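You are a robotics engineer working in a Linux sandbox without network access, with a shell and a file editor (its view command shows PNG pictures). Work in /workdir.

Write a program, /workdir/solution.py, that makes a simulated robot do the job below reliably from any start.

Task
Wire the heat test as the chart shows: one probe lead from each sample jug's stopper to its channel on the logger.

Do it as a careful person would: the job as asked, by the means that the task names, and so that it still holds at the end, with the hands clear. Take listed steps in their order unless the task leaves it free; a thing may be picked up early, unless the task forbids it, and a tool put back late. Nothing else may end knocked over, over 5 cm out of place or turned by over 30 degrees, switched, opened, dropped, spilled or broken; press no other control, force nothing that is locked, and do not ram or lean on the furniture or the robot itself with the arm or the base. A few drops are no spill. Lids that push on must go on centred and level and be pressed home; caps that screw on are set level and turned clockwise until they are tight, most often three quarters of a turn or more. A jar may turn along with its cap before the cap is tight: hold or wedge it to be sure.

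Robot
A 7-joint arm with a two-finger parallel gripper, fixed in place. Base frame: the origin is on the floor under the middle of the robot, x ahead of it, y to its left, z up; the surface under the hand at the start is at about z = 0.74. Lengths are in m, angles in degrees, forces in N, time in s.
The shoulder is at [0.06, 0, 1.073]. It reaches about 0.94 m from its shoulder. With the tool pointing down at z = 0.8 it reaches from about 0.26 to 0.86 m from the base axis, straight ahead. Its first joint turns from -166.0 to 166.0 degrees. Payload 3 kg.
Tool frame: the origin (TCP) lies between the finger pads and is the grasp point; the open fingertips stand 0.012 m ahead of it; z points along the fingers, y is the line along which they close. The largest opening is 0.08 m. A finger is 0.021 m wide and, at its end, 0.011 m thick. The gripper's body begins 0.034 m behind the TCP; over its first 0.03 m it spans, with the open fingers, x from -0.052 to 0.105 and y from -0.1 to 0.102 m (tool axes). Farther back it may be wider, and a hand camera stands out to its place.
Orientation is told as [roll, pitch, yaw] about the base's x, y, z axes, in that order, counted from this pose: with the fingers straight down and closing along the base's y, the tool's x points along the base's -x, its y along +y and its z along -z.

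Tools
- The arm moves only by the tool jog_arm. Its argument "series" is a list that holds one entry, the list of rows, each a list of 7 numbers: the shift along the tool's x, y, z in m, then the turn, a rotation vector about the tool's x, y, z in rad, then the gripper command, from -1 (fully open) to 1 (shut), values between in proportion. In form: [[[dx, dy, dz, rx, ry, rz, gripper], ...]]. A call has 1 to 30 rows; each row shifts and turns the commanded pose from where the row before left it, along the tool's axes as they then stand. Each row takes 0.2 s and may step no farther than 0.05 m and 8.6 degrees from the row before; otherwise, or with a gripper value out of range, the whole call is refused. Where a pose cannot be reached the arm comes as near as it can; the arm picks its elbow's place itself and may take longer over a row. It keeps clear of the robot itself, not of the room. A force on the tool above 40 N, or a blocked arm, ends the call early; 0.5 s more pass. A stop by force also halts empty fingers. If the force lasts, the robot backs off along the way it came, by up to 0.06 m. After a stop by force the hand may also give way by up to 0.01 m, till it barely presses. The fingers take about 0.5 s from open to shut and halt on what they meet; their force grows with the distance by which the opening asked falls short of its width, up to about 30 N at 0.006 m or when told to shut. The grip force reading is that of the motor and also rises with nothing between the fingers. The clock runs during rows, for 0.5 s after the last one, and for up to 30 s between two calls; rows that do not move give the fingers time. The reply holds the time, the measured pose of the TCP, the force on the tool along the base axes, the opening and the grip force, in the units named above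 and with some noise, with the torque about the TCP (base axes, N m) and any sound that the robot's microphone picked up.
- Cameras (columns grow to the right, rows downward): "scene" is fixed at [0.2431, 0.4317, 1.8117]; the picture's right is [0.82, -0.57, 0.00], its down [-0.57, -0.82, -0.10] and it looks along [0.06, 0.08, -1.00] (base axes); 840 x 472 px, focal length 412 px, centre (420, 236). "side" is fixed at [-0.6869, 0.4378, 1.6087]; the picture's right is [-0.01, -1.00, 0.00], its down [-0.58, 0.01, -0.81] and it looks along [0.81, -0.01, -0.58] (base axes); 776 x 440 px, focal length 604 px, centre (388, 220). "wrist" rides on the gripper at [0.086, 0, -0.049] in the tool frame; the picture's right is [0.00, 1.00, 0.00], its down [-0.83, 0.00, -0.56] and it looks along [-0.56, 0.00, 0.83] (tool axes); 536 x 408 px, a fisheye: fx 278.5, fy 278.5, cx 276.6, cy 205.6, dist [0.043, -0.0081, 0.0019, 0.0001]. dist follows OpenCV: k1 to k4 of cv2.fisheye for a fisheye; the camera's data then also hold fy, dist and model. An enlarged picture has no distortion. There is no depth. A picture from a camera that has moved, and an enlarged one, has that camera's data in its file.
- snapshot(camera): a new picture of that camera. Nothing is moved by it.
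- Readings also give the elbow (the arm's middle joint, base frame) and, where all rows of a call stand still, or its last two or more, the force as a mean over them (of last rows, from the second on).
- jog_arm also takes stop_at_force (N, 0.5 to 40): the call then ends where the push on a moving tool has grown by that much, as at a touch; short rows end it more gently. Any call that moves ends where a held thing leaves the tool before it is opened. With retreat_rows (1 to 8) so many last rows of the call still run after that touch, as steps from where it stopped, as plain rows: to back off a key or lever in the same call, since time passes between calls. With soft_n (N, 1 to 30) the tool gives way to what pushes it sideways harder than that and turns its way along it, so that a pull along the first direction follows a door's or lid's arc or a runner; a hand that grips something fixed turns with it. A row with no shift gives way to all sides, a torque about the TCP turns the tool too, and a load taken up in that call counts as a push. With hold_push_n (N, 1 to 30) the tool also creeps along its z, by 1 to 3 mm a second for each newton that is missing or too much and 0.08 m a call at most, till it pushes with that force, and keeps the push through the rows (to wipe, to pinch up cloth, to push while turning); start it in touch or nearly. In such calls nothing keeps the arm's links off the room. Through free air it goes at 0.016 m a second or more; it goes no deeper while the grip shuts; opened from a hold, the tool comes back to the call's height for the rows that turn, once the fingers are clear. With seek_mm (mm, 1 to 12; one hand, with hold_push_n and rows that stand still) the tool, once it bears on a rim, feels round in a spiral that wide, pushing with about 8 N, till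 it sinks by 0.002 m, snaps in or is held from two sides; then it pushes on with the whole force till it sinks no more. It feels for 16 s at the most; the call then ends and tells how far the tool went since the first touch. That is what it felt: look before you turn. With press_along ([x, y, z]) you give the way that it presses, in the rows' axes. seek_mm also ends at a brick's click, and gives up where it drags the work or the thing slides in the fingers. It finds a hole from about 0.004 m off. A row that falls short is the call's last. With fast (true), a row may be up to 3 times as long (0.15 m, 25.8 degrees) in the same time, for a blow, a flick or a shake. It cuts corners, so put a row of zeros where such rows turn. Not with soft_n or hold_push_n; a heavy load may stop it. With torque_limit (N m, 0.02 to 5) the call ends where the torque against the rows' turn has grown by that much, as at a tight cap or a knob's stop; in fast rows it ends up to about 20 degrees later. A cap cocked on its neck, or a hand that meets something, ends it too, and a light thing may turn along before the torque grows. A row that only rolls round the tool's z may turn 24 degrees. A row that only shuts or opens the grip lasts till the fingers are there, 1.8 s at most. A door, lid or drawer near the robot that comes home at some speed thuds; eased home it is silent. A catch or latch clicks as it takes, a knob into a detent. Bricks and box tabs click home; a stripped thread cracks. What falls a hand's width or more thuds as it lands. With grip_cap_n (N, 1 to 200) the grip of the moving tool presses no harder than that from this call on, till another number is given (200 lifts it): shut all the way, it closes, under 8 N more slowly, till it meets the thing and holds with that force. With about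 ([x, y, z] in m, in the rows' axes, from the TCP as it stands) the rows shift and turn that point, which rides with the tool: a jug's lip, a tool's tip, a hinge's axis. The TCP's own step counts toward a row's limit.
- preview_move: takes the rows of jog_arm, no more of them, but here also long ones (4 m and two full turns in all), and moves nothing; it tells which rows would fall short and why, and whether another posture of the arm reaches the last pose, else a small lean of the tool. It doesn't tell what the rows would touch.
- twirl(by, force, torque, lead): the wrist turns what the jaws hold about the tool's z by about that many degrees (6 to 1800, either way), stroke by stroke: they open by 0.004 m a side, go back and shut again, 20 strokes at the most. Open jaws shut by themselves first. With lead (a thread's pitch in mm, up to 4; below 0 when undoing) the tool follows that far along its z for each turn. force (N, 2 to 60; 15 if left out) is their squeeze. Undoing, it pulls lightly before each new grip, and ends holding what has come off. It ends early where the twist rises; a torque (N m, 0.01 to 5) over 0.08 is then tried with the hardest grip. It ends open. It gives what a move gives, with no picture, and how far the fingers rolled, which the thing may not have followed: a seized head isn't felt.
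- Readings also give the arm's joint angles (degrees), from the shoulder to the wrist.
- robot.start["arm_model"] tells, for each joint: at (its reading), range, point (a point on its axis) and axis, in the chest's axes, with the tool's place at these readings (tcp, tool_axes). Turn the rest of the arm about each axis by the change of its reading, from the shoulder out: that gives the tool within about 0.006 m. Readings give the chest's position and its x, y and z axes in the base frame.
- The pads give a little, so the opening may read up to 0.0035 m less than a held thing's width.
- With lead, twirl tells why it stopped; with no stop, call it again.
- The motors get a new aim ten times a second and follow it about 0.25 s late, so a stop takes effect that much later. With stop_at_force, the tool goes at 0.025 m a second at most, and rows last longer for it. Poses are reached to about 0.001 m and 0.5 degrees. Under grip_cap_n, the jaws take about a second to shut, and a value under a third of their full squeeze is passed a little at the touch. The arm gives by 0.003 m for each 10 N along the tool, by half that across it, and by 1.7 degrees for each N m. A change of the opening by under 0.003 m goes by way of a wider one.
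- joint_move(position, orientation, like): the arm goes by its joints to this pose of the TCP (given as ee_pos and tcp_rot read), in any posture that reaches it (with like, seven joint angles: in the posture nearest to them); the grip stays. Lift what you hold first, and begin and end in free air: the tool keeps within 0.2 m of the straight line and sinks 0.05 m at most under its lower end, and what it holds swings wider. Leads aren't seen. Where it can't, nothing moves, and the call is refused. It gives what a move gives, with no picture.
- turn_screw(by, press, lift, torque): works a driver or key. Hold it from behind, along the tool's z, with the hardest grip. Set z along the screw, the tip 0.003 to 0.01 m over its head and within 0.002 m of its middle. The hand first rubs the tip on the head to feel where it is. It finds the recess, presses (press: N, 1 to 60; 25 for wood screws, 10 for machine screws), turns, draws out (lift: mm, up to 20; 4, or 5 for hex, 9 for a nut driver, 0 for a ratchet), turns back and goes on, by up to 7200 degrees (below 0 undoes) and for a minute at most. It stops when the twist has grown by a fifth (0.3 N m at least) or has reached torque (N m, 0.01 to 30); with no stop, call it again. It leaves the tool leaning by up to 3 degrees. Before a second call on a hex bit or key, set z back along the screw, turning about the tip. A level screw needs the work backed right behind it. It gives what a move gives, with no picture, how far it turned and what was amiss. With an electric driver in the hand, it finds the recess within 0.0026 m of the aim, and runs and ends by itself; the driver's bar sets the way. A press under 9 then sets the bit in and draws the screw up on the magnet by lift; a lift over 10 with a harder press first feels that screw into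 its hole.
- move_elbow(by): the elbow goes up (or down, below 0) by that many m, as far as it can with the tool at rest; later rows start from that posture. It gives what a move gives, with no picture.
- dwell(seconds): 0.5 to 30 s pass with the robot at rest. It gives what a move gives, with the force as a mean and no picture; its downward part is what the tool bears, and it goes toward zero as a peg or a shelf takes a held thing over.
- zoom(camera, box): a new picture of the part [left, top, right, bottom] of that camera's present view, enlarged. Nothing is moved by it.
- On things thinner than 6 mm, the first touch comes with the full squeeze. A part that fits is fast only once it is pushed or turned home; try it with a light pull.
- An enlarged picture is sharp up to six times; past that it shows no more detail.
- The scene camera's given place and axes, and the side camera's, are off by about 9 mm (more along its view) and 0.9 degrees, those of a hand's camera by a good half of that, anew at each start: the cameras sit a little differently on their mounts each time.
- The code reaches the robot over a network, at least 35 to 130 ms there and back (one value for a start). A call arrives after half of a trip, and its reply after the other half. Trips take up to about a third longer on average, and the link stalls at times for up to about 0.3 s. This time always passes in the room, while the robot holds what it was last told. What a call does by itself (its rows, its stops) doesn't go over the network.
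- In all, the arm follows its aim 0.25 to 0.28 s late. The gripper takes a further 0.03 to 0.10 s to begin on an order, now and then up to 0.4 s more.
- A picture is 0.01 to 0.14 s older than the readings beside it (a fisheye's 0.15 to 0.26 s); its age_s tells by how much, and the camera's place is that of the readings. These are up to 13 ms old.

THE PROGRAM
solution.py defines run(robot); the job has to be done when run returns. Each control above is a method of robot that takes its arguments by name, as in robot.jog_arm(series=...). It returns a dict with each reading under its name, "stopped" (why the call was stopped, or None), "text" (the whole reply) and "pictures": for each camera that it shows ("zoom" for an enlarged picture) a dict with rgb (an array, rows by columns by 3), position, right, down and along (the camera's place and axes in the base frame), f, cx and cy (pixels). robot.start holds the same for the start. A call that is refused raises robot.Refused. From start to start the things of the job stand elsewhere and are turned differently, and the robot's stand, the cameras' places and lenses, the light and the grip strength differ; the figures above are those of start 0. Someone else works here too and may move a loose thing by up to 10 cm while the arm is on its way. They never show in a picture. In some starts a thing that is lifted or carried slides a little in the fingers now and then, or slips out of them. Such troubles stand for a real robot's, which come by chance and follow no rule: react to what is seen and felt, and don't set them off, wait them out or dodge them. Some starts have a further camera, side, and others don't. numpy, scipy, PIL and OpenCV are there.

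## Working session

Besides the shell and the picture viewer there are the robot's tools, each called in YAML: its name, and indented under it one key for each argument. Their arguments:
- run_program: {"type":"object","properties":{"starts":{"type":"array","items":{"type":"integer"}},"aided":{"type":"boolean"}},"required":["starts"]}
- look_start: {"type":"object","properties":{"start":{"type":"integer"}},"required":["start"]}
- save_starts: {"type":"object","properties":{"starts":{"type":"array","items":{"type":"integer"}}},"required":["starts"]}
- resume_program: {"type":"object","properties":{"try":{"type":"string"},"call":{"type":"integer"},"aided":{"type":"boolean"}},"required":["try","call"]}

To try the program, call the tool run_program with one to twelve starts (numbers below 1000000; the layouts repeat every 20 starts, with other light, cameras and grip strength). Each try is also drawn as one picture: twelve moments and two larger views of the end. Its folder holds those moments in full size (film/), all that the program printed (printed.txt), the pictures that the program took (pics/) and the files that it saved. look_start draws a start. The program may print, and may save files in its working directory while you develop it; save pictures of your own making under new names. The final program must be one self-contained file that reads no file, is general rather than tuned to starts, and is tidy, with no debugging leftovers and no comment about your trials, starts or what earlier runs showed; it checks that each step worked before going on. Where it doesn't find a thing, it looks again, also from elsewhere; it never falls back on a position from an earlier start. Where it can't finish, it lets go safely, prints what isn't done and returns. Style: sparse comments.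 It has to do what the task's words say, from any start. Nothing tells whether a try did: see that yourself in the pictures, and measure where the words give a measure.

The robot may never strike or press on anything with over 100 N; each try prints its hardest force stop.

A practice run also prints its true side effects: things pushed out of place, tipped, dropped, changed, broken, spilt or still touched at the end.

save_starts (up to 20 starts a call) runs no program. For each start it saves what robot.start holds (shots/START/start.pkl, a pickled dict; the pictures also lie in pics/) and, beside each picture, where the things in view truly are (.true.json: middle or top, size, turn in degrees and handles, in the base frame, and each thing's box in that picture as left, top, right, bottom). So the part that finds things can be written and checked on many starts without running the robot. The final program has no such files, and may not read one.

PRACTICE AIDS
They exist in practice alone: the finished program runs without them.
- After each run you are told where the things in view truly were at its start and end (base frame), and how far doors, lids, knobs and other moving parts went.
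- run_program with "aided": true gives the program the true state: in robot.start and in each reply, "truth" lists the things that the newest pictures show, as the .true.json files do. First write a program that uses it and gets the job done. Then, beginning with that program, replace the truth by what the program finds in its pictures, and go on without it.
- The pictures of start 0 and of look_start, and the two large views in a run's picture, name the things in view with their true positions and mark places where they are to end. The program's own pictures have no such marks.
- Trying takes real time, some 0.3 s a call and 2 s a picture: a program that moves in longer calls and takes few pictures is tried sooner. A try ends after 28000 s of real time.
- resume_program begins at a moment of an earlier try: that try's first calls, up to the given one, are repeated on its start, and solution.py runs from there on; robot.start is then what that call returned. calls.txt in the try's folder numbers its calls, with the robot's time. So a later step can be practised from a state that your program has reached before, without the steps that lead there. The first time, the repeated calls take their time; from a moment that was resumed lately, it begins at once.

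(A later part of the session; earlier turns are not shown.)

```bash
cd /workdir; cat src/f_job.py
```

```text
# ---------------------------------------------------------------- the job

STANDOFF = {PLUG: 0.025, PROBE: 0.06}
PECKS = ((0, 0), (-1, 0), (1, 0), (-2, 0), (2, 0), (0, 1), (0, -1), (-3, 0), (3, 0))
SEATED_WITHIN = 0.003
HOLDING_WIDTH = 0.007


@dataclass(eq=False)
class Lead:
    ends: dict
    jug: Jug
    seated: set = field(default_factory=set)
    tried: dict = field(default_factory=lambda: {PLUG: [], PROBE: []})


def same_way_round(end, before):
    """An end that is half hidden and has hardly moved still points the way it did."""
    if end.score > 0.68 or end.way @ before.way > 0 or dist(end.middle, before.middle) > 0.04 or before.bench is None:
        return end
    return replace(end.bench.fit(end.kind, end.middle, bearing(-end.way), 24), bench=end.bench)


class Survey:
    """Finds the logger, the jugs, the chart's pairs and the leads, and keeps track of them."""

    def __init__(self, robot):
        self.robot, self.room = robot, Room()
        self.hand = Hand(robot, self.room)
        self.leads, self.bench = [], None

    @property
    def yaw(self):
        return bearing(self.room.back)

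    def lookouts(self):
        """Places where the logger may be, each with the way to look at it."""
        seen = [place for picture in self.robot.start["pictures"].values()
                for place in probe_sightings(View(picture), NOMINAL_TABLE)]
        if seen:
            middle = np.median(seen, axis=0)
            for swing in (0, 0.4, -0.4):
                yield flat(middle) + 0.15 * heading(bearing(middle) + swing), bearing(middle) + swing
        for angle in np.radians([0, 30, -30, 60, -60, 90, -90, 120, -120]):
            yield 0.62 * heading(angle), angle

    def find_logger(self):
        """Finds the logger and sets the camera's mount by it; gives the pictures of its sockets' numbers."""
        hand, room = self.hand, self.room
        for place, yaw in self.lookouts():
            room.table, room.jugs, hand.mount = NOMINAL_TABLE, [], np.zeros(6)
            target = place + (room.table + SOCKET_HEIGHT) * Z
            if not hand.look_from(target, 0.5, 52, yaw):
                continue
            first = hand.picture(target, 0.26)
            found = locate_logger(first, target, room.table)
            if found:
                room.logger, room.back = found
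                self.find_jugs()
                labels = self.calibrate(first) if room.jugs else None
                if labels:
                    return labels
        raise Trouble("the logger isn't found")

    def calibrate(self, first):
        hand, room, labels = self.hand, self.room, None
        sightings, miss = [(first, socket_pixels(first, room, 0.01))], np.inf
        for i, (distance, pitch, swing, roll) in enumerate((
                (0.33, 40, 0, 0), (0.29, 32, -30, 0), (0.29, 60, -30, 30), (0.27, 70, 0, 0),
                (0.29, 60, 30, -30), (0.29, 32, 30, 0), (0.2, 48, 0, 0))):
            if hand.look_from(room.logger, distance, pitch, self.yaw + np.radians(swing), roll):
                view = hand.picture(room.logger, 0.095)
                found = socket_pixels(view, room, 0.02 if i < 3 else 0.008)
                if len(found) < 2 and len(sightings) < 2:
                    return None
                sightings.append((view, found))
                hand.mount, miss = adjust(sightings, room)
        print("   calibrated", len(sightings), round(miss * 1000, 2), hand.mount * 1000)
        return socket_labels(sightings[1][0], room) if len(sightings) > 3 and miss < 0.001 else None

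    def jug_views(self):
        for right, distance, pitch in ((0, 0.33, 58), (-0.2, 0.3, 65), (0.2, 0.3, 65), (0, 0.42, 45)):
            if self.hand.look_from(self.room.at(right, 0.03, JUG_HEIGHT), distance, pitch, self.yaw):
                yield self.hand.picture()

    def find_jugs(self):
        """Finds the stoppers that have no probe yet, wherever they now stand."""
        room = self.room
        missing = [jug for jug in room.jugs if not jug.wired]
        for view in self.jug_views():
            holes = locate_stoppers(view, room.at(0, 0.02, 0), room, 1.1, 0.34)
            holes = [hole for hole in holes if all(dist(hole, jug.hole) > 0.05 for jug in room.jugs if jug not in missing)]
            moves = np.array([dist(jug.hole, hole) for jug in missing for hole in holes]).reshape(len(missing), len(holes))
            pairs = [(missing[i], holes[j]) for i, j in zip(*linear_sum_assignment(moves)) if moves[i, j] < 0.13]
            for jug, hole in pairs:
                if dist(jug.hole, hole) > 0.01: print("   JUG MOVED", room.local(jug.hole), room.local(hole))
                jug.hole = hole
                missing.remove(jug)
            if not self.leads:
                spare = [hole for hole in holes if all(dist(hole, jug.hole) > 0.1 for jug in room.jugs)]
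                room.jugs += [Jug(hole) for hole in spare[:CHANNELS - len(room.jugs)]]
                for jug in room.jugs:
                    jug.colour = jug_colour(view, jug, room.table) if jug.colour is None else jug.colour
            if not missing and len(room.jugs) == CHANNELS and all(jug.colour is not None for jug in room.jugs):
                break

    def find_channels(self, labels):
        hand, room = self.hand, self.room
        chart = room.at(0, 0.25, 0.28)
        for distance, pitch, swing in ((0.45, 32, 0), (0.4, 22, 0), (0.52, 32, 0.2), (0.52, 32, -0.2), (0.36, 40, 0)):
            if hand.look_from(chart, distance, pitch, self.yaw + swing):
                channels = read_chart(chart_rows(hand.picture(chart, 0.28), chart, room), labels, room.jugs)
                if channels:
                    for jug, channel in zip(room.jugs, channels):
                        jug.channel = channel
                    return
        raise Trouble("the chart can't be read")

    def bench_views(self):
        hand, room = self.hand, self.room
        for right, distance in ((0, 0.36), (-0.2, 0.3), (0.2, 0.3), (-0.38, 0.3), (0.38, 0.3)):
            if hand.look_from(room.at(right, -0.13, 0), distance, 72, self.yaw):
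                view = hand.picture()
                if self.bench is None:
                    room.edge = bench_edge(view, room) + 0.004
                bench = Bench(view, room, room.at(0, -0.12, 0), 1.2, 0.46, 0.001)
                if right == 0 or self.bench is None:
                    self.bench = bench
                yield view, bench

    def sightings(self):
        """The loose ends seen so far, after each further look at the bench."""
        found = []
        for view, bench in self.bench_views():
            hidden = [view.hit(view.project(self.home(lead, kind).middle), self.room.table + 0.006)
                      for lead in self.leads for kind in lead.seated]
            for end in bench.ends(PLUG) + bench.ends(PROBE):
                if all(dist(end.middle, place) > 0.015 for place in hidden):
                    end.bench = bench
                    found.append(end)
            found.sort(key=lambda end: -end.score)
            found = [end for i, end in enumerate(found)
                     if all(dist(end.middle, other.middle) > 0.012 or end.kind is not other.kind for other in found[:i])]
            yield {kind: [end for end in found if end.kind is kind] for kind in (PLUG, PROBE)}

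    def find_leads(self):
        """Pairs plugs with probes, and gives each lead the channel that spares crossing the others."""
        room, count, found = self.room, len(self.room.jugs), {}
        for found in self.sightings():
            if all(len(ends) >= count and ends[count - 1].score > 0.5 for ends in found.values()):
                break
        if not found or any(len(ends) < count for ends in found.values()):
            raise Trouble("not all the leads can be seen")
        plugs, probes = found[PLUG][:count], found[PROBE][:count]
        plugs.sort(key=lambda plug: np.arctan2(*room.local(plug.along(-0.12))[:2] * [1, -1]))
        trails = [self.bench.follow(plug) for plug in plugs]
        order = best_pairs(np.array([[side_by_side_cost(plug, probe) + min(link_cost(trail, probe), 60) / 3
                                      for probe in probes] for plug, trail in zip(plugs, trails)]))[0]
        jugs = sorted(room.jugs, key=lambda jug: jug.channel)
        self.leads = [Lead({PLUG: plug, PROBE: probes[i]}, jug) for plug, i, jug in zip(plugs, order, jugs)]

    def track(self):
        """Finds the loose ends again; gives those that were seen, with their leads."""
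        seen = []
        for found in self.sightings():
            seen, sure = [], True
            for kind, ends in found.items():
                leads = [lead for lead in self.leads if kind not in lead.seated]
                moves = np.array([[dist(lead.ends[kind].middle, end.middle) for end in ends] for lead in leads])
                moves = moves.reshape(len(leads), len(ends))
                doubts = np.array([max(0.6 - end.score, 0) for end in ends])
                pairs = list(zip(*linear_sum_assignment(np.minimum(moves, 0.04) + 0.1 * moves + 0.2 * doubts)))
                sure &= len(pairs) == len(leads) and all(moves[i, j] < 0.03 or doubts[j] < 0.05 for i, j in pairs)
                seen += [(leads[i], same_way_round(ends[j], leads[i].ends[kind])) for i, j in pairs]
            if sure:
                break
        for lead, end in seen:
            if dist(lead.ends[end.kind].middle, end.middle) > 0.012: print("   moved", end.kind.name, lead.jug.channel + 1, self.room.local(lead.ends[end.kind].middle)[:2].round(3), self.room.local(end.middle)[:2].round(3), round(end.score, 2))
            lead.ends[end.kind] = end
        return seen

    def home(self, lead, kind):
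        """An end as it stands when it is seated."""
        if kind is PLUG:
            return End(kind, self.room.socket(lead.jug.channel), self.room.back)
        return End(kind, lead.jug.hole, -Z)

    def survey(self):
        self.hand.grip(0.08)
        labels = self.find_logger()
        self.find_jugs()
        self.find_channels(labels)
        self.find_leads()


class Job(Survey):
    def __init__(self, robot):
        super().__init__(robot)
        self.held = self.way_out = self.way_back = None
        self.confirmed = set()

    def mark(self, lead, kind, seated):
        (lead.seated.add if seated else lead.seated.discard)(kind)
        lead.jug.wired = PROBE in lead.seated
        self.room.plugged = {lead.jug.channel for lead in self.leads if PLUG in lead.seated}

    def choose(self, seen):
        """The end to take next, with its pinches: plugs before probes, and what lies free before what doesn't."""
        def rank(lead, end):
            outer = abs(lead.jug.channel - 1.5) > 1
            return (4 + outer if end.kind is PROBE else 1 - outer) + 0.6 * len(lead.tried[end.kind])

        best = None
        for lead, end in sorted(seen, key=lambda pair: rank(*pair)):
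            if (best and best[0] < rank(lead, end)) or (end.kind is PROBE and PLUG not in lead.seated):
                continue
            options = pinches(end, end.bench, self.hand, lead.tried[end.kind])
            if not options or options[0].cost > 7:
                options += cable_pinches(end, end.bench, self.hand, lead.tried[end.kind], far=False)
                options.sort(key=lambda pinch: pinch.cost)
            if options:
                choice = rank(lead, end) + 8 * options[0].dirt + 0.1 * options[0].cost, lead, end, options
                best = min(best or choice, choice, key=lambda entry: entry[0])
        return best and best[1:]

    def hover(self, options):
        """Goes above the best pinch that the arm can get to."""
        tried = []
        for pinch in options:
            if len(tried) < 8 and not any(pinch.like(other) for other in tried):
                if self.hand.reach(pinch.place + hover_offset(self.room), pinch.axes, pinch.place):
                    return pinch
                tried.append(pinch)
        raise Trouble("the arm can't get at the lead")

    def look_closer(self, lead, end, pinch):
        """Sees the end from close by and sets the pinch by that, or turns to its cable where it doesn't lie free."""
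        hand, kind, tried = self.hand, end.kind, lead.tried[end.kind]
        hand.rest()
        close = Bench(hand.picture(end.middle, 0.075), self.room, end.middle, 0.2, 0.2, 0.0005)
        sharp, reverse = (close.fit(kind, end.middle, bearing(way), 24) for way in (end.way, -end.way))
        print("   refit", round(sharp.score, 2), "COVERED" * bool(close.covered(sharp)), "REVERSED" * bool(reverse.score > sharp.score + 0.04))
        if reverse.score > sharp.score + 0.04:
            sharp = reverse
        if sharp.score < 0.42:
            raise Trouble(f"the {kind.name} is no longer there")
        sharp.bench, lead.ends[kind] = end.bench, sharp
        options = pinches(sharp, close, hand, tried)
        free = options and options[0].dirt < 0.5 and not close.covered(sharp)
        if not free and sum(other.on_cable for other in tried) < 4:
            cables = [option for option in cable_pinches(sharp, end.bench, hand, tried, far=False) if option.dirt < 0.5]
            if cables:
                return self.hover(cables)
        alike = [option for option in options if option.way @ pinch.way > 0.9 and option.cost < options[0].cost + 1]
        return alike[0] if alike else self.hover(options)

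    def close_on(self, pinch):
        """Goes down to the bench and shuts the fingers, gently at first; gives the width held."""
        hand, above = self.hand, pinch.place + 0.02 * Z
        print("   pinch", "firm" if pinch.handle.firm else (round(pinch.handle.along * 1000), pinch.handle.radius), "raised" if pinch.raised else "", "open", round(pinch.opening, 3), "dirt", round(pinch.dirt, 2), "lean", round(np.degrees(np.arccos(-pinch.axes[2, 2]))))
        hand.grip(pinch.opening)
        if hand.line(above, pinch.axes, stop_at_force=5):
            raise Trouble("the hand met something on its way down")
        hand.settle(above, pinch.axes)
        touched = hand.line(pinch.place + 0.005 * Z, step=0.003, stop_at_force=4)
        if touched or hand.line(pinch.place + (-0.003 if pinch.handle.thin else 0.001) * Z, step=0.001, stop_at_force=3):
            hand.shift(0.001 * Z)
        print("   down", ((hand.pose()[0] - pinch.place) * 1000).round(1))
        if hand.pose()[0][2] > self.room.table + TOUCH_HEIGHT + OVER_CABLES + 0.005:
            raise Trouble("the hand can't get down to the bench")
        hand.grip(0.0, grip_cap_n=12)
        width = hand.grip(0.0, grip_cap_n=200)
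        print("   closed", width, ((hand.pose()[0] - pinch.place) * 1000).round(1))
        if width < 2 * pinch.handle.radius - 0.0035:
            raise Trouble("the fingers missed the lead")
        self.way_back = hand.pose()[0]
        return width

    def take(self, lead, end, pinch):
        """Picks an end up; tells whether it is held well enough to be put in."""
< truncated lines 283-309 >
... = self.in_hand()
        view = self.hand.picture(guess.along(guess.kind.pin / 2 - 0.018), 0.055)
        end = held_end(view, guess, over_stopper)
        if end is None:
            raise Trouble("the end sits badly in the fingers")
        self.grasp(end)
        return view

    def let_go(self, away):
        """Opens just enough to come free, and fully only once the hand is away."""
        hand = self.hand
        if hand.opening == 0:
            hand.grip(hand.reading["grip_width"] + 0.012)
        self.held = self.way_out = self.way_back = None
        hand.load, hand.trail = np.zeros((0, 3)), []
        hand.shift(away, stop_at_force=6)
        hand.grip(0.08)

    def lay_down(self, place):
        hand = self.hand
        touched = hand.line(place + 0.006 * Z, step=0.005, stop_at_force=6)
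        if touched or hand.line(place + 0.002 * Z, step=0.002, stop_at_force=4):
            hand.shift(0.002 * Z)
        self.let_go(0.05 * Z - 0.01 * self.room.back)

    def shift_end(self, lead):
        """Lays the held end where it can be taken better."""
        hand, held, tool = self.hand, self.in_hand(), self.hand.pose()
        lying, goal = lead.ends[held.kind], tool[0]
        hand.shift(0.025 * Z)
        for end, (place, axes) in itertools.islice(clear_spots(held, tool, lying, lying.bench, hand), 0, 60, 5):
            if hand.reach(place + 0.025 * Z, axes, place):
                lead.ends[end.kind], goal = end, place
                print("   laid at", self.room.local(end.middle)[:2].round(3), round(np.degrees(bearing(end.way) - self.yaw)))
                break
        self.lay_down(goal)

    def drag(self, pinch, spot, slack, bench):
        """Pulls a lead over the bench by its cable."""
        hand, goal = self.hand, drag_goal(pinch, spot, slack, bench, self.hand)
        print("   drag", self.room.local(pinch.place)[:2].round(3), self.room.local(goal)[:2].round(3))
        self.close_on(pinch)
        hand.shift(0.008 * Z)
        hand.line(goal + 0.008 * Z, step=0.005, stop_at_force=CABLE_PULL)
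        self.lay_down(flat(hand.pose()[0]) + goal[2] * Z)

    def fetch(self, lead, kind):
        """Draws an end that can't be seen or reached back onto the bench, starting from the lead's other end."""
        other = PROBE if kind is PLUG else PLUG
        if other is PROBE and other in lead.seated:
            raise Trouble("a plug can't be found")
        end = lead.ends[other]
        if other in lead.seated:
            home = self.home(lead, other)
            end = End(other, self.bench.below(home.tail) + home.front - home.tail, home.way)
        pinch = self.hover(cable_pinches(end, self.bench, self.hand, lead.tried[kind], far=True))
        lead.tried[kind].append(pinch)
        self.drag(pinch, pinch.place, 0.0, self.bench)

    def aligned(self, home, side, gap):
        """The tool pose that puts the held end on a hole's axis with its tip a gap before the mouth."""
        axes = hold(home.way, np.degrees(np.arctan2(self.held.way[2], self.held.way[0])), side)
        return home.along(-home.kind.pin - gap) - axes @ self.held.front, axes

    def sides(self, kind):
        return [-Z] if kind is PLUG else [heading(self.yaw + angle) for angle in np.radians([0, 20, -20, 40, -40])]

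    def carry(self, lead, kind):
        """Brings the held end before its hole; gives the side that the hand holds it from."""
        hand, home = self.hand, self.home(lead, kind)
        hand.shift(0.02 * Z)
        hand.shift(0.03 * Z - 0.02 * self.room.back)
        self.inspect()
        for side in self.sides(kind):
            if hand.reach(*self.aligned(home, side, STANDOFF[kind]), self.aligned(home, side, -kind.pin)[0]):
                return side
        raise Trouble(f"no way to carry the {kind.name}")

    def line_up(self, lead, kind, side):
        """Sights the hole and the held end together; gives the end as it is to stand."""
        hand, room, jug, aside = self.hand, self.room, lead.jug, 0.0
        if kind is PROBE:
            hand.rest()
            holes = locate_stoppers(hand.picture(jug.hole, 0.05), jug.hole, room, 0.07, 0.07, 0.0003)
            if not holes:
                raise Trouble("the stopper's hole can't be seen")
            jug.hole = holes[0]
            # Beside the ring round the hole, the point shows against plain white.
            aside = 0.017 * np.cross(side, Z) * np.sign(room.local(jug.hole)[0]) - 0.009 * side
        home = self.way_out = self.home(lead, kind)
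        for _ in range(3):
            (place, axes), before = self.aligned(home, side, 0.008), self.held
            hand.line(place + aside, axes, stop_at_force=4)
            view = self.inspect(over_stopper=kind is PROBE)
            if abs(self.depth(home) + 0.008) < 0.003 and dist(self.held.way, before.way) < 0.08:
                break
        if kind is PLUG:
            socket = sight_socket(view, home.front, room)
            if socket is None:
                raise Trouble("the socket can't be seen")
            home.front = socket
            print("   socket", ((room.local(home.front) - room.local(room.socket(jug.channel)))[:2] * 1000).round(1))
        return home

    def depth(self, home):
        return (self.in_hand().along(home.kind.pin) - home.front) @ home.way

    def enter(self, home, side, pecks):
        """Feels for the hole with the tip, mainly along the line of sight, where the picture tells least."""
        hand, across = self.hand, np.cross(home.way, side)
        for deeper, sideways in pecks:
            place, axes = self.aligned(home, side, 0.004)
            hand.settle(place + 0.0022 * (deeper * side + sideways * across), axes)
            hand.shift(0.011 * home.way, step=0.001, stop_at_force=8)
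            print("   peck", deeper, sideways, bool(hand.reading["stopped"]), round(self.depth(home) * 1000, 1), hand.reading["ft_force"])
            if hand.reading["grip_width"] < HOLDING_WIDTH:
                raise Trouble(f"the {home.kind.name} has slipped out of the fingers")
            if self.depth(home) > 0.0038:
                return True
            hand.shift(-(self.depth(home) + 0.004) * home.way)
        return False

    def ease(self, home):
        """Gives way to what pushes the hand across the hole's axis."""
        for _ in range(3):
            force = self.hand.rest(0.8)
            across = force - home.way * (force @ home.way)
            print("   ease", (across @ np.column_stack([self.room.right, self.room.back, Z])).round(1))
            if np.linalg.norm(across) < 2.5:
                break
            self.hand.shift(0.001 * unit(across))

    def grip_pose(self, home, side, gap):
        """The tool pose for a full grip on an end that stands a gap out of its hole."""
        return home.along(-gap - home.kind.grip - 0.001) - 0.003 * side, hold(home.way, LEANS[0], side)

    def grip_in_hole(self, home, side, gap):
        hand = self.hand
        hand.line(*self.grip_pose(home, side, gap), step=0.004, stop_at_force=5)
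        hand.settle(*self.grip_pose(home, side, gap))
        hand.grip(0.0, grip_cap_n=12)
        if hand.grip(0.0, grip_cap_n=200) < HOLDING_WIDTH:
            raise Trouble(f"the {home.kind.name} has come out again")
        self.grasp(End(home.kind, home.along(-gap), home.way))

    def press_home(self, home, side):
        """Pushes till the end snaps in, with a fresh grip where it binds."""
        hand, kind, snaps = self.hand, home.kind, self.hand.snaps
        for attempt in range(4):
            if attempt > 1:
                gap = kind.pin - self.depth(home)
                hand.grip(0.022)
                self.grip_in_hole(home, side, gap)
            self.ease(home)
            if self.depth(home) < kind.pin - 0.012:
                hand.shift((kind.pin - 0.008 - self.depth(home)) * home.way, step=0.003, stop_at_force=16)
            hand.shift((kind.pin + 0.008 - self.depth(home)) * home.way, step=0.001, stop_at_force=20 if attempt else 16)
            print("   push", hand.snaps - snaps, round(self.depth(home) * 1000, 1), hand.reading["ft_force"])
            if hand.snaps > snaps or (attempt > 1 and self.depth(home) > kind.pin - 0.002):
                return
        raise Trouble(f"the {kind.name} doesn't snap home")

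    def leave(self, lead, kind):
        self.mark(lead, kind, True)
        self.let_go(-0.07 * self.hand.aim[1][:, 2])

    def insert(self, lead, kind):
        side = self.carry(lead, kind)
        for pecks in (PECKS[:5], PECKS):
            home = self.line_up(lead, kind, side)
            if self.enter(home, side, pecks):
                self.press_home(home, side)
                self.leave(lead, kind)
                return
            self.hand.line(*self.aligned(home, side, STANDOFF[kind]), stop_at_force=8)
        raise Trouble(f"the {kind.name} doesn't go in")

    def reseat(self, lead, kind, gap):
        """Takes hold of an end that stands out of its hole, and presses it home."""
        hand, home = self.hand, self.home(lead, kind)
        hand.grip(0.024)
        for side in self.sides(kind):
            place, axes = self.grip_pose(home, side, gap)
            if hand.reach(place - 0.06 * axes[:, 2], axes, place):
                self.grip_in_hole(home, side, gap)
                self.press_home(home, side)
                self.leave(lead, kind)
                return
        raise Trouble(f"the arm can't get at the {kind.name}")

    def recover(self):
        """Draws out what is half in, lays what is held back where it lay, and lifts the hand clear."""
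        hand, home = self.hand, self.way_out
        print("   recover", hand.reading["grip_width"], self.room.local(hand.pose()[0]).round(3) if self.leads else "")
        if hand.opening == 0 and hand.reading["grip_width"] > 0.001 and self.way_back is not None:
            if home is not None:
                hand.shift(-max(self.depth(home) + STANDOFF[home.kind], 0) * home.way, step=0.004, stop_at_force=25)
            with contextlib.suppress(Trouble):
                hand.retrace()
                self.lay_down(self.way_back)
                return
        near_bench = self.leads and hand.pose()[0][2] < self.room.table + 0.03
        self.let_go(0.05 * Z - 0.01 * self.room.back if near_bench else -0.05 * hand.aim[1][:, 2])

    def step(self):
        """Takes one end a step nearer to its place."""
        self.find_jugs()
        choice = self.choose(self.track())
        if choice is None:
            self.fetch(*self.undone()[0])
            return
        lead, end, options = choice
        print("#", self.hand.reading["time"], end.kind.name, lead.jug.channel + 1, self.room.local(end.middle)[:2].round(3), round(np.degrees(bearing(end.way) - self.yaw)), round(end.score, 2), "cost", round(options[0].cost, 1))
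        pinch = options[0]
        try:
            pinch = self.hover(options)
            if not pinch.on_cable:
                pinch = self.look_closer(lead, end, pinch)
                end = lead.ends[end.kind]
                print("   skew", round(np.degrees(np.arccos(np.clip(pinch.way @ end.way, -1, 1)))))
            if pinch.on_cable:
                self.drag(pinch, end.middle, -pinch.handle.along - end.kind.body / 2, end.bench)
            elif self.take(lead, end, pinch):
                self.insert(lead, end.kind)
            else:
                self.shift_end(lead)
        finally:
            lead.tried[end.kind].append(pinch)

    def undone(self):
        return [(lead, kind) for kind in (PLUG, PROBE) for lead in self.leads if kind not in lead.seated]

    def gap_seen(self, home):
        """Looks how far an end stands out of its hole, from further places if it isn't seen there."""
        gap = None
        for pitch, swing in ((70, 0), (60, 0.5), (60, -0.5)) if home.kind is PLUG else ((25, 0), (25, 0.5), (25, -0.5)):
            if self.hand.look_from(home.middle, 0.22, pitch, self.yaw + swing):
                gap = seat_gap(self.hand.picture(home.middle, 0.075), home)
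                if gap is not None and gap < SEATED_WITHIN:
                    break
        return gap

    def seen_empty(self, lead, kind):
        hand, hole = self.hand, self.home(lead, kind).front
        if not hand.look_from(hole, 0.26, 45 if kind is PLUG else 70, self.yaw):
            return False
        view = hand.picture(hole, 0.13)
        if kind is PLUG:
            return lead.jug.channel in dict(socket_pixels(view, self.room, 0.004))
        return bool(locate_stoppers(view, hole, self.room, 0.07, 0.07, 0.0005))

    def check(self):
        """Looks at every end in its hole, and stops at the first that has to be put right."""
        self.confirmed = set()
        leads = sorted(self.leads, key=lambda lead: self.room.local(lead.jug.hole)[0])
        for kind, lead in itertools.product((PLUG, PROBE), leads):
            gap = self.gap_seen(self.home(lead, kind))
            if gap is None:
                print("   NOT SEEN", kind.name, lead.jug.channel + 1)
                if self.seen_empty(lead, kind):
                    self.mark(lead, kind, False)
                    raise Trouble(f"a {kind.name} has come out")
            elif gap < SEATED_WITHIN:
                self.confirmed.add((lead, kind))
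            else:
                print("   STANDS OUT", kind.name, lead.jug.channel + 1)
                self.reseat(lead, kind, gap)
                raise Trouble(f"a {kind.name} had to be pressed home again")

    def attempt(self, action):
        """Does one thing; where that fails, brings the hand to a safe state."""
        try:
            action()
        except (Trouble, self.robot.Refused) as trouble:
            print(f"Not yet: {trouble}.")
            self.recover()
            return False
        return True

    def withdraw(self):
        self.hand.look_from(self.room.at(0, 0.03, JUG_HEIGHT), 0.36, 58, self.yaw)

    def work(self):
        if not any(self.attempt(self.survey) for _ in range(3)):
            return
        steps = 0
        for _ in range(6):
            while self.undone() and steps < 48:
                self.attempt(self.step)
                steps += 1
            if self.undone() or self.attempt(self.check):
                break
        self.attempt(self.withdraw)

    def report(self):
        if not self.leads:
            print("Not done: no lead has been wired.")
        for lead, kind in itertools.product(self.leads, (PLUG, PROBE)):
            if kind not in lead.seated:
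                print(f"Not done: the {kind.name} for channel {lead.jug.channel + 1} isn't in.")
            elif not self.undone() and (lead, kind) not in self.confirmed:
                print(f"The {kind.name} for channel {lead.jug.channel + 1} was put in, but not seen seated at the end.")
        if len(self.confirmed) == 2 * CHANNELS:
            print("All leads are wired as the chart shows.")


def run(robot):
    job = Job(robot)
    job.work()
    job.report()
```

```bash
cd /workdir; cat src/a_base.py src/b_arm.py
```

```text
"""Wires the heat test: a probe lead from each jug's stopper to the channel that the chart gives it."""
import contextlib
import functools
import itertools
from dataclasses import dataclass, field, replace

import cv2
import numpy as np
from scipy import ndimage
from scipy.optimize import least_squares, linear_sum_assignment
from scipy.sparse import csr_matrix
from scipy.sparse.csgraph import dijkstra
from scipy.spatial.transform import Rotation

X, Y, Z = np.eye(3)
FINGERS_DOWN = np.diag([-1.0, 1.0, -1.0])
NOMINAL_TABLE = 0.74

CHANNELS = 4
SOCKET_HEIGHT = 0.036
SOCKET_PITCH = 0.040
SOCKET_RADIUS = 0.00735
LOGGER_SIZE = np.array([0.180, 0.102, 0.085])
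JUG_HEIGHT = 0.244
JUG_PROFILE = ([0.0, 0.02, 0.08, 0.13, 0.17, 0.195, 0.205, 0.222, 0.228, 0.244],
               [0.060, 0.064, 0.068, 0.065, 0.056, 0.047, 0.062, 0.062, 0.034, 0.034])


class Trouble(Exception):
    """A step could not be done."""


# ---------------------------------------------------------------- geometry

def unit(v):
    v = np.asarray(v, float)
    return v / (np.linalg.norm(v, axis=-1, keepdims=True) + 1e-12)


def flat(v):
    return np.asarray(v, float) * [1, 1, 0]


def dist(a, b):
    return float(np.linalg.norm(np.subtract(a, b)))


def turn(axis, degrees):
    return Rotation.from_rotvec(unit(axis) * np.radians(degrees)).as_matrix()


def rotvec(matrix):
    return Rotation.from_matrix(matrix).as_rotvec()


def heading(angle):
    return np.array([np.cos(angle), np.sin(angle), 0.0])


def bearing(v):
    return float(np.arctan2(v[1], v[0]))


def hold(tip_way, lean, side=-Z):
    """Tool axes for holding a thing that points along tip_way, with the camera looking at its tip.

    side is the way from the hand to the thing across its axis; the fingers lean towards the tip.
    """
    across = unit(side - tip_way * (side @ tip_way))
    c, s = np.cos(np.radians(lean)), np.sin(np.radians(lean))
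    z, x = across * c + tip_way * s, tip_way * c - across * s
    return np.column_stack([x, np.cross(z, x), z])


def peaks(score, spacing, floor):
    """Rows and columns of the local maxima above floor, best first."""
    found = np.argwhere((score >= ndimage.maximum_filter(score, spacing)) & (score > floor))
    return found[np.argsort(-score[tuple(found.T)])]


def refined_peak(score):
    """The maximum of a score map as (column, row) to a fraction of a pixel, and its value."""
    row, col = np.unravel_index(np.argmax(score), score.shape)
    place = []
    for line, i in ((score[row], col), (score[:, col], row)):
        shift = 0.0
        if 0 < i < len(line) - 1:
            shift = 0.5 * (line[i + 1] - line[i - 1]) / (2 * line[i] - line[i - 1] - line[i + 1] + 1e-9)
        place.append(i + shift)
    return np.array(place), float(score[row, col])


# ---------------------------------------------------------------- pictures

class Sheet:
    """A pixel grid laid on a plane in the room."""

    def __init__(self, centre, right, down, width, height, step):
        self.right, self.down, self.step = right, down, step
        self.shape = (int(round(height / step)) | 1, int(round(width / step)) | 1)
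        self.origin = centre - step * (right * (self.shape[1] // 2) + down * (self.shape[0] // 2))

    def point(self, col, row):
        col, row = np.asarray(col, float)[..., None], np.asarray(row, float)[..., None]
        return self.origin + self.step * (col * self.right + row * self.down)

    def pixel(self, point):
        offset = np.asarray(point) - self.origin
        return np.stack([offset @ self.right, offset @ self.down], -1) / self.step

    def points(self):
        return self.point(*np.meshgrid(np.arange(self.shape[1]), np.arange(self.shape[0])))


class View:
    """A picture with its camera; mount is the camera's shift and turn from its given place."""

    def __init__(self, picture, mount=None, tool=None, opening=0.08):
        self.rgb = np.asarray(picture["rgb"])[..., :3].astype(np.float32)
        self.given_place = np.array(picture["position"], float)
        axes = np.column_stack([picture["right"], picture["down"], picture["along"]])
        self.given_axes = Rotation.from_matrix(axes).as_matrix()
        self.focal = np.array([picture["f"], picture.get("fy") or picture["f"]], float)
        self.centre = np.array([picture["cx"], picture["cy"]], float) - 0.5
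        self.fisheye = picture.get("dist") if "fish" in str(picture.get("model")) else None
        self.tool, self.opening = tool, opening
        self.remount(np.zeros(6) if mount is None else mount)

    def remount(self, mount):
        self.place = self.given_place + self.given_axes @ mount[:3]
        self.axes = self.given_axes @ cv2.Rodrigues(np.array(mount[3:6], float))[0]

    def project(self, points):
        local = (np.asarray(points) - self.place) @ self.axes
        if self.fisheye is None:
            scale = 1 / np.maximum(local[..., 2], 1e-4)
        else:
            radius = np.hypot(local[..., 0], local[..., 1]) + 1e-12
            angle = np.arctan2(radius, local[..., 2])
            scale = angle * np.polyval(np.r_[self.fisheye[::-1], 1], angle ** 2) / radius
        return local[..., :2] * scale[..., None] * self.focal + self.centre

    def ray(self, pixel):
        x = (np.asarray(pixel, float) - self.centre) / self.focal
        if self.fisheye is not None:
            x = cv2.fisheye.undistortPoints(x.reshape(1, 1, 2), np.eye(3), np.array(self.fisheye)).ravel()
        return self.axes @ unit(np.r_[x, 1])

    def hit(self, pixel, height):
        ray = self.ray(pixel)
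        return self.place + ray * (height - self.place[2]) / min(ray[2], -1e-6)

    def sample(self, points):
        """Colours at a 2-D array of points, and where they are in the picture and not behind a finger."""
        pixels = np.clip(self.project(points), -100, 5000).astype(np.float32)
        colours = cv2.remap(self.rgb, pixels, None, cv2.INTER_CUBIC, borderMode=cv2.BORDER_REPLICATE)
        seen = cv2.remap(self.unhidden(), pixels, None, cv2.INTER_NEAREST) > 0
        return np.clip(colours, 0, 255), seen

    def unhidden(self):
        mask = np.ones(self.rgb.shape[:2], np.uint8)
        if self.tool is not None:
            place, axes = self.tool
            for side in (-1, 1):
                corners = [[x, side * (self.opening / 2 + y), z] for x in (-0.013, 0.013)
                           for y, z in ((-0.002, 0.014), (0.018, 0.014), (-0.002, -0.034), (0.032, -0.034))]
                outline = np.clip(self.project(place + np.array(corners) @ axes.T), -20000, 20000)
                cv2.fillConvexPoly(mask, cv2.convexHull(outline.astype(np.int32)), 0)
        return mask


def grey(rgb):
    return rgb.mean(-1)


def blur(image, sigma):
    return cv2.GaussianBlur(image.astype(np.float32), (0, 0), sigma)


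def greenness(rgb):
    return (rgb[..., 1] - rgb[..., 0]) / (rgb[..., 1] + rgb[..., 0] + 12)


def yellowness(rgb):
    red, green, blue = np.moveaxis(rgb, -1, 0)
    return (np.minimum(red * 0.85, green * 1.3) - blue - 2 * np.maximum(green - red, 0)) / (red + 40)


def match(image, template):
    """Normalised correlation, the same size as the image."""
    rows, cols = template.shape[0] // 2, template.shape[1] // 2
    padded = cv2.copyMakeBorder(image.astype(np.float32), rows, rows, cols, cols, cv2.BORDER_REPLICATE)
    return cv2.matchTemplate(padded, template.astype(np.float32), cv2.TM_CCOEFF_NORMED)


def rings(radii, shades, step):
    """A picture of concentric bands; the last radius only sets its size."""
    half = int(round(radii[-1] / step))
    radius = np.hypot(*np.mgrid[-half:half + 1, -half:half + 1]) * step
    picture = np.full(radius.shape, float(shades[0]))
    for edge, inner, outer in zip(radii, shades, shades[1:]):
        picture += (outer - inner) * np.clip((radius - edge) / step + 0.5, 0, 1)
    return blur(picture, 0.7)


def probe_sightings(view, height):
    """Places of small yellow things that lie on green."""
    count, labels, stats, centres = cv2.connectedComponentsWithStats((yellowness(view.rgb) > 0.45).astype(np.uint8))
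    green = greenness(view.rgb) > 0.08
    places = []
    for i in range(1, count):
        place = view.hit(centres[i], height)
        scale = view.focal[0] / dist(place, view.place)
        if not 6e-5 < stats[i, cv2.CC_STAT_AREA] / scale ** 2 < 1.2e-3 or np.linalg.norm(flat(place)) > 1.0:
            continue
        col, row, half = int(centres[i][0]), int(centres[i][1]), int(0.03 * scale) + 2
        if green[max(row - half, 0):row + half, max(col - half, 0):col + half].mean() > 0.3:
            places.append(place)
    return places


# ---------------------------------------------------------------- the room and the arm

CABLE_PULL = 4.0


@dataclass(eq=False)
class Jug:
    hole: np.ndarray
    colour: np.ndarray = None
    channel: int = None
    wired: bool = False


@dataclass
class Room:
    """What the arm has to keep clear of. Till the jugs are found, all below their tops counts as taken."""
    table: float = NOMINAL_TABLE
    logger: np.ndarray = None
    back: np.ndarray = None
    edge: float = -0.25
    jugs: list = field(default_factory=list)
    plugged: set = field(default_factory=set)

    @property
    def right(self):
        return np.cross(self.back, Z)

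    def at(self, right, back, up):
        return flat(self.logger) + right * self.right + back * self.back + (self.table + up) * Z

    def local(self, points):
        return (points - self.at(0, 0, 0)) @ np.column_stack([self.right, self.back, Z])

    def socket(self, index):
        return self.at((index - 1.5) * SOCKET_PITCH, 0, SOCKET_HEIGHT)

    def gap(self, points):
        """Distance from the things on and around the bench; the bench top itself is left out."""
        if not self.jugs:
            return points[..., 2] - self.table - JUG_HEIGHT
        local = self.local(points)
        right, back, up = np.moveaxis(local, -1, 0)
        outside = np.abs(local - [0, LOGGER_SIZE[1] / 2, 0]) - LOGGER_SIZE * [0.5, 0.5, 1]
        gap = np.linalg.norm(np.maximum(outside, 0), axis=-1) + np.minimum(outside.max(-1), 0)
        gap = np.minimum(gap, np.maximum(0.19 - back, up - 0.5))
        span = max(0.34, *(abs(self.local(jug.hole)[0]) for jug in self.jugs))
        gap = np.minimum(gap, span + 0.19 - np.abs(right))
        for index in self.plugged:
            offset = local - self.local(self.socket(index))
            gap = np.minimum(gap, np.linalg.norm(offset + Y * np.clip(-offset[..., 1:2], 0, 0.04), axis=-1) - 0.006)
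        girth = np.interp(up, *JUG_PROFILE)
        for jug in self.jugs:
            radial = np.linalg.norm(points[..., :2] - jug.hole[:2], axis=-1)
            above = up - JUG_HEIGHT
            gap = np.minimum(gap, np.where(above > 0, np.hypot(np.maximum(radial - 0.05, 0), above), radial - girth))
            if jug.wired:
                gap = np.minimum(gap, np.hypot(radial, np.maximum(np.abs(above) - 0.06, 0)) - 0.008)
        return gap


def box_points(x, y, z, step=0.014):
    grid = np.array(list(itertools.product(
        *(np.linspace(a, b, int(np.ceil((b - a) / step)) + 1) for a, b in (x, y, z)))))
    return grid[(np.isclose(grid, [x[0], y[0], z[0]]) | np.isclose(grid, [x[1], y[1], z[1]])).sum(1) >= 2]


HAND = np.vstack([
    box_points((-0.020, 0.020), (-0.102, 0.102), (-0.100, -0.034)),
    box_points((-0.020, 0.020), (-0.102, 0.102), (-0.078, -0.056)),
    box_points((-0.032, 0.032), (-0.050, 0.050), (-0.112, -0.065), 0.025),
    box_points((-0.052, -0.029), (-0.016, 0.016), (-0.082, -0.046), 0.02),
    box_points((0.074, 0.106), (-0.013, 0.013), (-0.084, -0.052), 0.02),
    box_points((-0.030, 0.030), (-0.090, -0.040), (-0.137, -0.112), 0.03),
])


def finger_points(opening):
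    tips = box_points((-0.0105, 0.0105), (opening / 2, opening / 2 + 0.012), (-0.008, 0.012), 0.03)
    roots = box_points((-0.0105, 0.0105), (opening / 2, opening / 2 + 0.026), (-0.034, -0.030), 0.03)
    return np.vstack([tips, roots, tips * [1, -1, 1], roots * [1, -1, 1]])


class Arm:
    """Kinematics for many postures at once."""

    def __init__(self, start):
        model = start["arm_model"]
        chest, chest_axes = np.array(start["chest position"]), np.array(start["chest axes"])
        self.zero = np.radians(model["at"])
        self.low, self.high = np.radians(model["range"]).T
        self.points = chest + np.array(model["point"]) @ chest_axes
        self.axes = unit(np.array(model["axis"]) @ chest_axes)
        self.tcp = chest + np.array(model["tcp"]) @ chest_axes
        self.tool = Rotation.from_matrix((np.array(model["tool_axes"]) @ chest_axes).T).as_matrix()
        self.skews = [np.cross(np.eye(3), axis) for axis in self.axes]

    def chain(self, q):
        """Tool places and axes, and each joint's point and axis."""
        angles = (np.atleast_2d(q) - self.zero)[..., None, None]
        frame, shift = np.eye(3) * np.ones((len(angles), 1, 1)), 0.0
        points, axes = [], []
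        for i, skew in enumerate(self.skews):
            points.append(frame @ self.points[i] + shift)
            axes.append(frame @ self.axes[i])
            frame = frame @ (np.eye(3) + np.sin(angles[:, i]) * skew + (1 - np.cos(angles[:, i])) * (skew @ skew))
            shift = points[-1] - frame @ self.points[i]
        return frame @ self.tcp + shift, frame @ self.tool, np.stack(points, 1), np.stack(axes, 1)

    def solve(self, place, axes, q, rounds=25):
        """Postures near q that put the tool at the pose, and which of them do."""
        q = np.atleast_2d(q).copy()
        for _ in range(rounds):
            tcp, tool, points, joint_axes = self.chain(q)
            error = np.hstack([place - tcp, 0.3 * rotvec(axes @ tool.transpose(0, 2, 1))])
            if np.abs(error).max() < 1e-5:
                break
            columns = np.concatenate([np.cross(joint_axes, tcp[:, None] - points), 0.3 * joint_axes], 2)
            normal = columns.transpose(0, 2, 1) @ columns + 2e-5 * np.eye(6)
            step = (columns @ np.linalg.solve(normal, error[..., None]))[..., 0]
            q = np.clip(q + step / np.maximum(np.abs(step).max(1, keepdims=True) / 0.5, 1), self.low, self.high)
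        return q, np.abs(error).max(1) < 4e-4

    def link_gap(self, q, room):
        tcp, tool, points, axes = self.chain(q)
        wrist, fore, pivot, roll = points[:, 5], axes[:, 4], axes[:, 5], tool[:, :, 2]
        flange = tcp - 0.207 * roll
        balls = [(wrist, 0.054), (wrist + 0.07 * pivot, 0.055), (wrist - 0.07 * fore + 0.09 * pivot, 0.042),
                 (wrist - 0.13 * fore + 0.08 * pivot, 0.042), (wrist - 0.19 * fore + 0.04 * pivot, 0.055),
                 (wrist - 0.25 * fore, 0.06), (wrist - 0.32 * fore, 0.065), (points[:, 3], 0.09),
                 (flange - 0.04 * roll, 0.052), (flange + 0.01 * roll, 0.052), (flange + 0.06 * roll, 0.047),
                 ((wrist + flange) / 2, 0.052)]
        centres, radii = np.stack([centre for centre, _ in balls], 1), [radius for _, radius in balls]
        return (np.minimum(room.gap(centres), centres[..., 2] - room.table) - radii).min(1)

    def postures(self, place, axes, room, near):
        """Postures for a pose, best first, with their costs: away from the joints' ends and the room."""
        random = np.random.default_rng(0)
        swing = random.uniform(-65, 65, 160)
        seeds = np.radians(np.column_stack([
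            np.degrees(bearing(place)) - swing, random.uniform(-10, 50, 160), swing, np.full(160, 120.0),
            random.uniform(-155, 155, 160), random.uniform(-10, 80, 160), random.uniform(-190, 110, 160)]))
        q, reached = self.solve(place, axes, np.vstack([near, near + random.normal(0, 0.25, (30, 7)), seeds]))
        q = q[reached]
        if not len(q):
            return q, np.zeros(0)
        margin = np.degrees(np.minimum(q - self.low, self.high - q))
        gap = self.link_gap(q, room)
        cost = ((np.maximum(20 - margin, 0) / 8) ** 2).sum(1) + (np.maximum(0.06 - gap, 0) / 0.016) ** 2
        cost += (q[:, 2] / 0.9) ** 2 + 0.25 * ((q - near) ** 2).sum(1)
        order = [i for i in np.argsort(cost) if gap[i] > 0.008 and margin[i].min() > 3]
        return q[order], cost[order]


class Hand:
    """Moves the robot and takes its pictures."""

    def __init__(self, robot, room):
        self.robot, self.room, self.arm = robot, room, Arm(robot.start)
        self.reading = robot.start
        self.aim = self.pose()
        self.opening, self.snaps = 0.08, 0
        self.load, self.tether, self.trail = np.zeros((0, 3)), None, []
        self.mount = np.zeros(6)
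        self.wrist = robot.start["pictures"].get("wrist") or robot.snapshot(camera="wrist")["pictures"]["wrist"]
        view, (place, axes) = View(self.wrist), self.aim
        self.eye_place, self.eye_axes = axes.T @ (view.place - place), axes.T @ view.axes

    def pose(self):
        axes = Rotation.from_euler("xyz", self.reading["tcp_rot"], degrees=True).as_matrix() @ FINGERS_DOWN
        return np.array(self.reading["ee_pos"], float), axes

    def joints(self):
        return np.radians(self.reading["joint angles"])

    def note(self, reading, aim):
        self.reading = reading
        self.snaps += any(sound in str(reading.get("heard")) for sound in ("snap", "click"))
        if reading.get("heard"): print("   heard", reading["heard"])
        if "40" in str(reading["stopped"]) or (reading["stopped"] and "asked" not in reading["stopped"]): print("   STOP", reading["stopped"][:90], reading["ft_force"])
        astray = reading["stopped"] or dist(self.pose()[0], aim[0]) > 0.008
        self.aim = self.pose() if astray else aim
        return reading

    def rest(self, seconds=0.5):
        """Waits, and gives the mean force on the tool."""
        self.note(self.robot.dwell(seconds=seconds), self.aim)
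        return np.array(self.reading.get("mean force", self.reading["ft_force"]), float)

    def jog(self, rows, aim, **options):
        grip = float(np.clip(1 - self.opening / 0.04, -1, 1))
        rows = [[*map(float, row), grip] for row in rows]
        return self.note(self.robot.jog_arm(series=[rows], **options), aim)

    def grip(self, opening, **options):
        self.opening = opening
        self.jog([np.zeros(6)] * 2, self.aim, **options)
        return self.reading["grip_width"]

    def line(self, place, axes=None, step=0.03, **options):
        """Goes straight to a pose; tells whether the move was stopped."""
        start, start_axes = self.aim
        axes = start_axes if axes is None else axes
        spin = rotvec(start_axes.T @ axes)
        count = int(max(dist(place, start) / step, np.linalg.norm(spin) / 0.12)) + 1
        frames = start_axes @ Rotation.from_rotvec(np.outer(np.arange(count + 1) / count, spin)).as_matrix()
        rows = [np.r_[frame.T @ (place - start), spin] / count for frame in frames[:-1]]
        for first in range(0, count, 30):
            last = min(first + 30, count)
            if self.jog(rows[first:last], (start + (place - start) * last / count, frames[last]), **options)["stopped"]:
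                return True
        return False

    def shift(self, by, **options):
        return self.line(self.aim[0] + by, **options)

    def settle(self, place, axes):
        """Goes to a pose close by, and takes out what the joints' friction leaves."""
        for _ in range(4):
            self.aim = self.pose()
            if dist(self.aim[0], place) < 0.0005 and np.linalg.norm(rotvec(self.aim[1].T @ axes)) < 0.006:
                break
            self.line(place, axes)
            self.rest()

    def hand_gap(self, places, axes, opening=None):
        """Least distance of the hand and its load from the room's things, and from the bench top."""
        body = np.vstack([HAND, finger_points(self.opening if opening is None else opening), self.load])
        points = np.reshape(places, (-1, 1, 3)) + body @ np.reshape(axes, (-1, 3, 3)).transpose(0, 2, 1)
        return self.room.gap(points).min(1), points[..., 2].min(1) - self.room.table

    def route_cost(self, stops):
        """The length of a way through postures, or infinity where it isn't clear."""
        q = np.vstack([np.linspace(a, b, int(np.abs(b - a).max() / 0.07) + 3) for a, b in zip(stops, stops[1:])])
        places, axes = self.arm.chain(q)[:2]
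        gap = np.minimum.reduce([*self.hand_gap(places, axes), self.arm.link_gap(q, self.room)])
        gone = np.r_[0, np.cumsum(np.linalg.norm(np.diff(places, axis=0), axis=1))]
        wanted = np.minimum(0.03, np.minimum(gap[0] + 0.1 * gone, gap[-1] + 0.1 * (gone[-1] - gone)) - 0.004)
        if (gap < wanted).any():
            return np.inf
        if len(self.load):
            stretch = np.linalg.norm(places - self.tether, axis=1)
            out = self.room.local(places)[:, 1]
            if stretch.max() > max(0.5, *(stretch[[0, -1]] + 0.02)) or out.min() < min(-0.2, *(out[[0, -1]] - 0.02)):
                return np.inf
        turned = np.linalg.norm(rotvec(axes[:-1].transpose(0, 2, 1) @ axes[1:]), axis=1).sum()
        return 4 * gone[-1] + turned * (2.0 if len(self.load) else 0.3)

    def routes(self, start, goal):
        yield [start, goal]
        toward_robot = -heading(bearing(self.aim[0])) if self.room.back is None else -self.room.back
        for up, near in ((0.06, 0.02), (0.03, 0.08), (0.12, 0.06), (0.22, 0.05), (0.12, 0.14), (0.32, 0.08)):
            detours = []
            for q in (start, (start + goal) / 2, goal):
                place, axes = self.arm.chain(q)[:2]
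                moved, reached = self.arm.solve(place[0] + up * Z + near * toward_robot, axes[0], q)
                detours.append(moved[0] if reached[0] else q)
            for chosen in ((1,), (0,), (2,), (0, 2), (0, 1, 2)):
                yield [start, *(detours[i] for i in chosen), goal]

    def plan(self, place, axes, then=None):
        """Postures to go through to a pose; the last also suits going on straight to the place then."""
        start = self.joints()
        goals, costs = self.arm.postures(place if then is None else then, axes, self.room, start)
        best, best_cost, tried = None, np.inf, []
        for goal, cost in zip(goals, costs):
            if cost > best_cost or len(tried) == 8:
                break
            if any(np.abs(goal - other).max() < 0.3 for other in tried):
                continue
            tried.append(goal)
            goal, reached = self.arm.solve(place, axes, goal)
            if not reached[0] or self.arm.link_gap(goal, self.room)[0] < 0.008:
                continue
            for stops in self.routes(start, goal[0]):
                total = cost + self.route_cost(stops)
                if total < best_cost:
                    best, best_cost = stops, total
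                if np.isfinite(total):
                    break
        return best

    def reach(self, place, axes, then=None):
        """Goes to a pose through free air, if there is a way."""
        stops = self.plan(place, axes, then)
        if stops is None:
            return False
        move, stride = (self.tow, 0.3) if len(self.load) else (self.swing, 0.9)
        for a, b in zip(stops, stops[1:]):
            for q in np.linspace(a, b, int(np.abs(b - a).max() / stride) + 2)[1:]:
                places, frames = self.arm.chain(q)[:2]
                if np.allclose(q, stops[-1]):
                    places, frames = [place], [axes]
                move(places[0], frames[0], q)
        if dist(self.pose()[0], place) > 0.008:
            raise Trouble("the arm fell short")
        return True

    def swing(self, place, axes, q):
        angles = Rotation.from_matrix(axes @ FINGERS_DOWN).as_euler("xyz", degrees=True)
        try:
            self.note(self.robot.joint_move(position=place.tolist(), orientation=angles.tolist(),
                                            like=np.degrees(q).tolist()), (place, axes))
        except self.robot.Refused:
            self.line(place, axes)
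        if self.reading["stopped"]:
            raise Trouble(f"the arm was stopped: {self.reading['stopped']}")

    def tow(self, place, axes, q):
        """Goes on with a lead in the fingers, but no farther once its cable draws taut."""
        self.trail.append((*self.pose(), self.joints()))
        for _ in range(3):
            stopped = self.line(place, axes, stop_at_force=CABLE_PULL)
            print("   tow", int(stopped), round(np.linalg.norm(self.reading["ft_force"]), 1), round(np.abs(self.joints() - q).max(), 2), round(dist(self.pose()[0], place) * 1000), *(round(self.arm.link_gap(a, self.room)[0] * 1000) for a in (q, self.joints())), (self.joints() - q).round(2))
            if self.reading["grip_width"] < 0.001:
                raise Trouble("the lead has slipped out of the fingers")
            if np.linalg.norm(self.reading["ft_force"]) > CABLE_PULL and np.linalg.norm(self.rest()) > 0.75 * CABLE_PULL:
                raise Trouble("the lead is caught")
            if not stopped:
                break
        if np.abs(self.joints() - q).max() > 0.15 or dist(self.pose()[0], place) > 0.005:
            self.swing(place, axes, q)

    def retrace(self):
        """Takes a lead back the way it came."""
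        while self.trail:
            self.swing(*self.trail.pop())

    def gaze(self, target, distance, pitch, yaw, roll=0.0):
        """The tool pose from which the wrist camera looks at a point."""
        ahead = heading(yaw)
        along = ahead * np.cos(np.radians(pitch)) - Z * np.sin(np.radians(pitch))
        right = turn(along, roll) @ np.cross(Z, ahead)
        axes = np.column_stack([right, np.cross(along, right), along]) @ self.eye_axes.T
        return target - distance * along - axes @ self.eye_place, axes

    def look_from(self, target, distance, *angles):
        """Points the camera at a target, from farther off where there is no room; tells whether it could."""
        for extra in (0, 0.03, 0.06, 0.1, 0.15):
            place, axes = self.gaze(target, distance + extra, *angles)
            if min(gap[0] for gap in self.hand_gap(place, axes)) > 0.03 and self.reach(place, axes):
                self.rest()
                return True
        return False

    def picture(self, target=None, radius=None):
        """The wrist camera's whole view, or the part round a point, enlarged."""
        if target is None:
            picture = self.robot.snapshot(camera="wrist")["pictures"]["wrist"]
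        else:
            place, axes = self.pose()
            view = View(self.wrist)
            view.given_place, view.given_axes = place + axes @ self.eye_place, axes @ self.eye_axes
            view.remount(self.mount)
            size = np.array(view.rgb.shape[1::-1])
            half = np.clip(view.focal[0] * np.arctan(radius / dist(target, view.place)), 20, size.min() // 2)
            middle = np.clip(view.project(target), half, size - half)
            box = [int(edge) for edge in np.r_[middle - half, middle + half]]
            picture = self.robot.zoom(camera="wrist", box=box)["pictures"]["zoom"]
        return View(picture, self.mount, self.pose(), self.reading["grip_width"])
```

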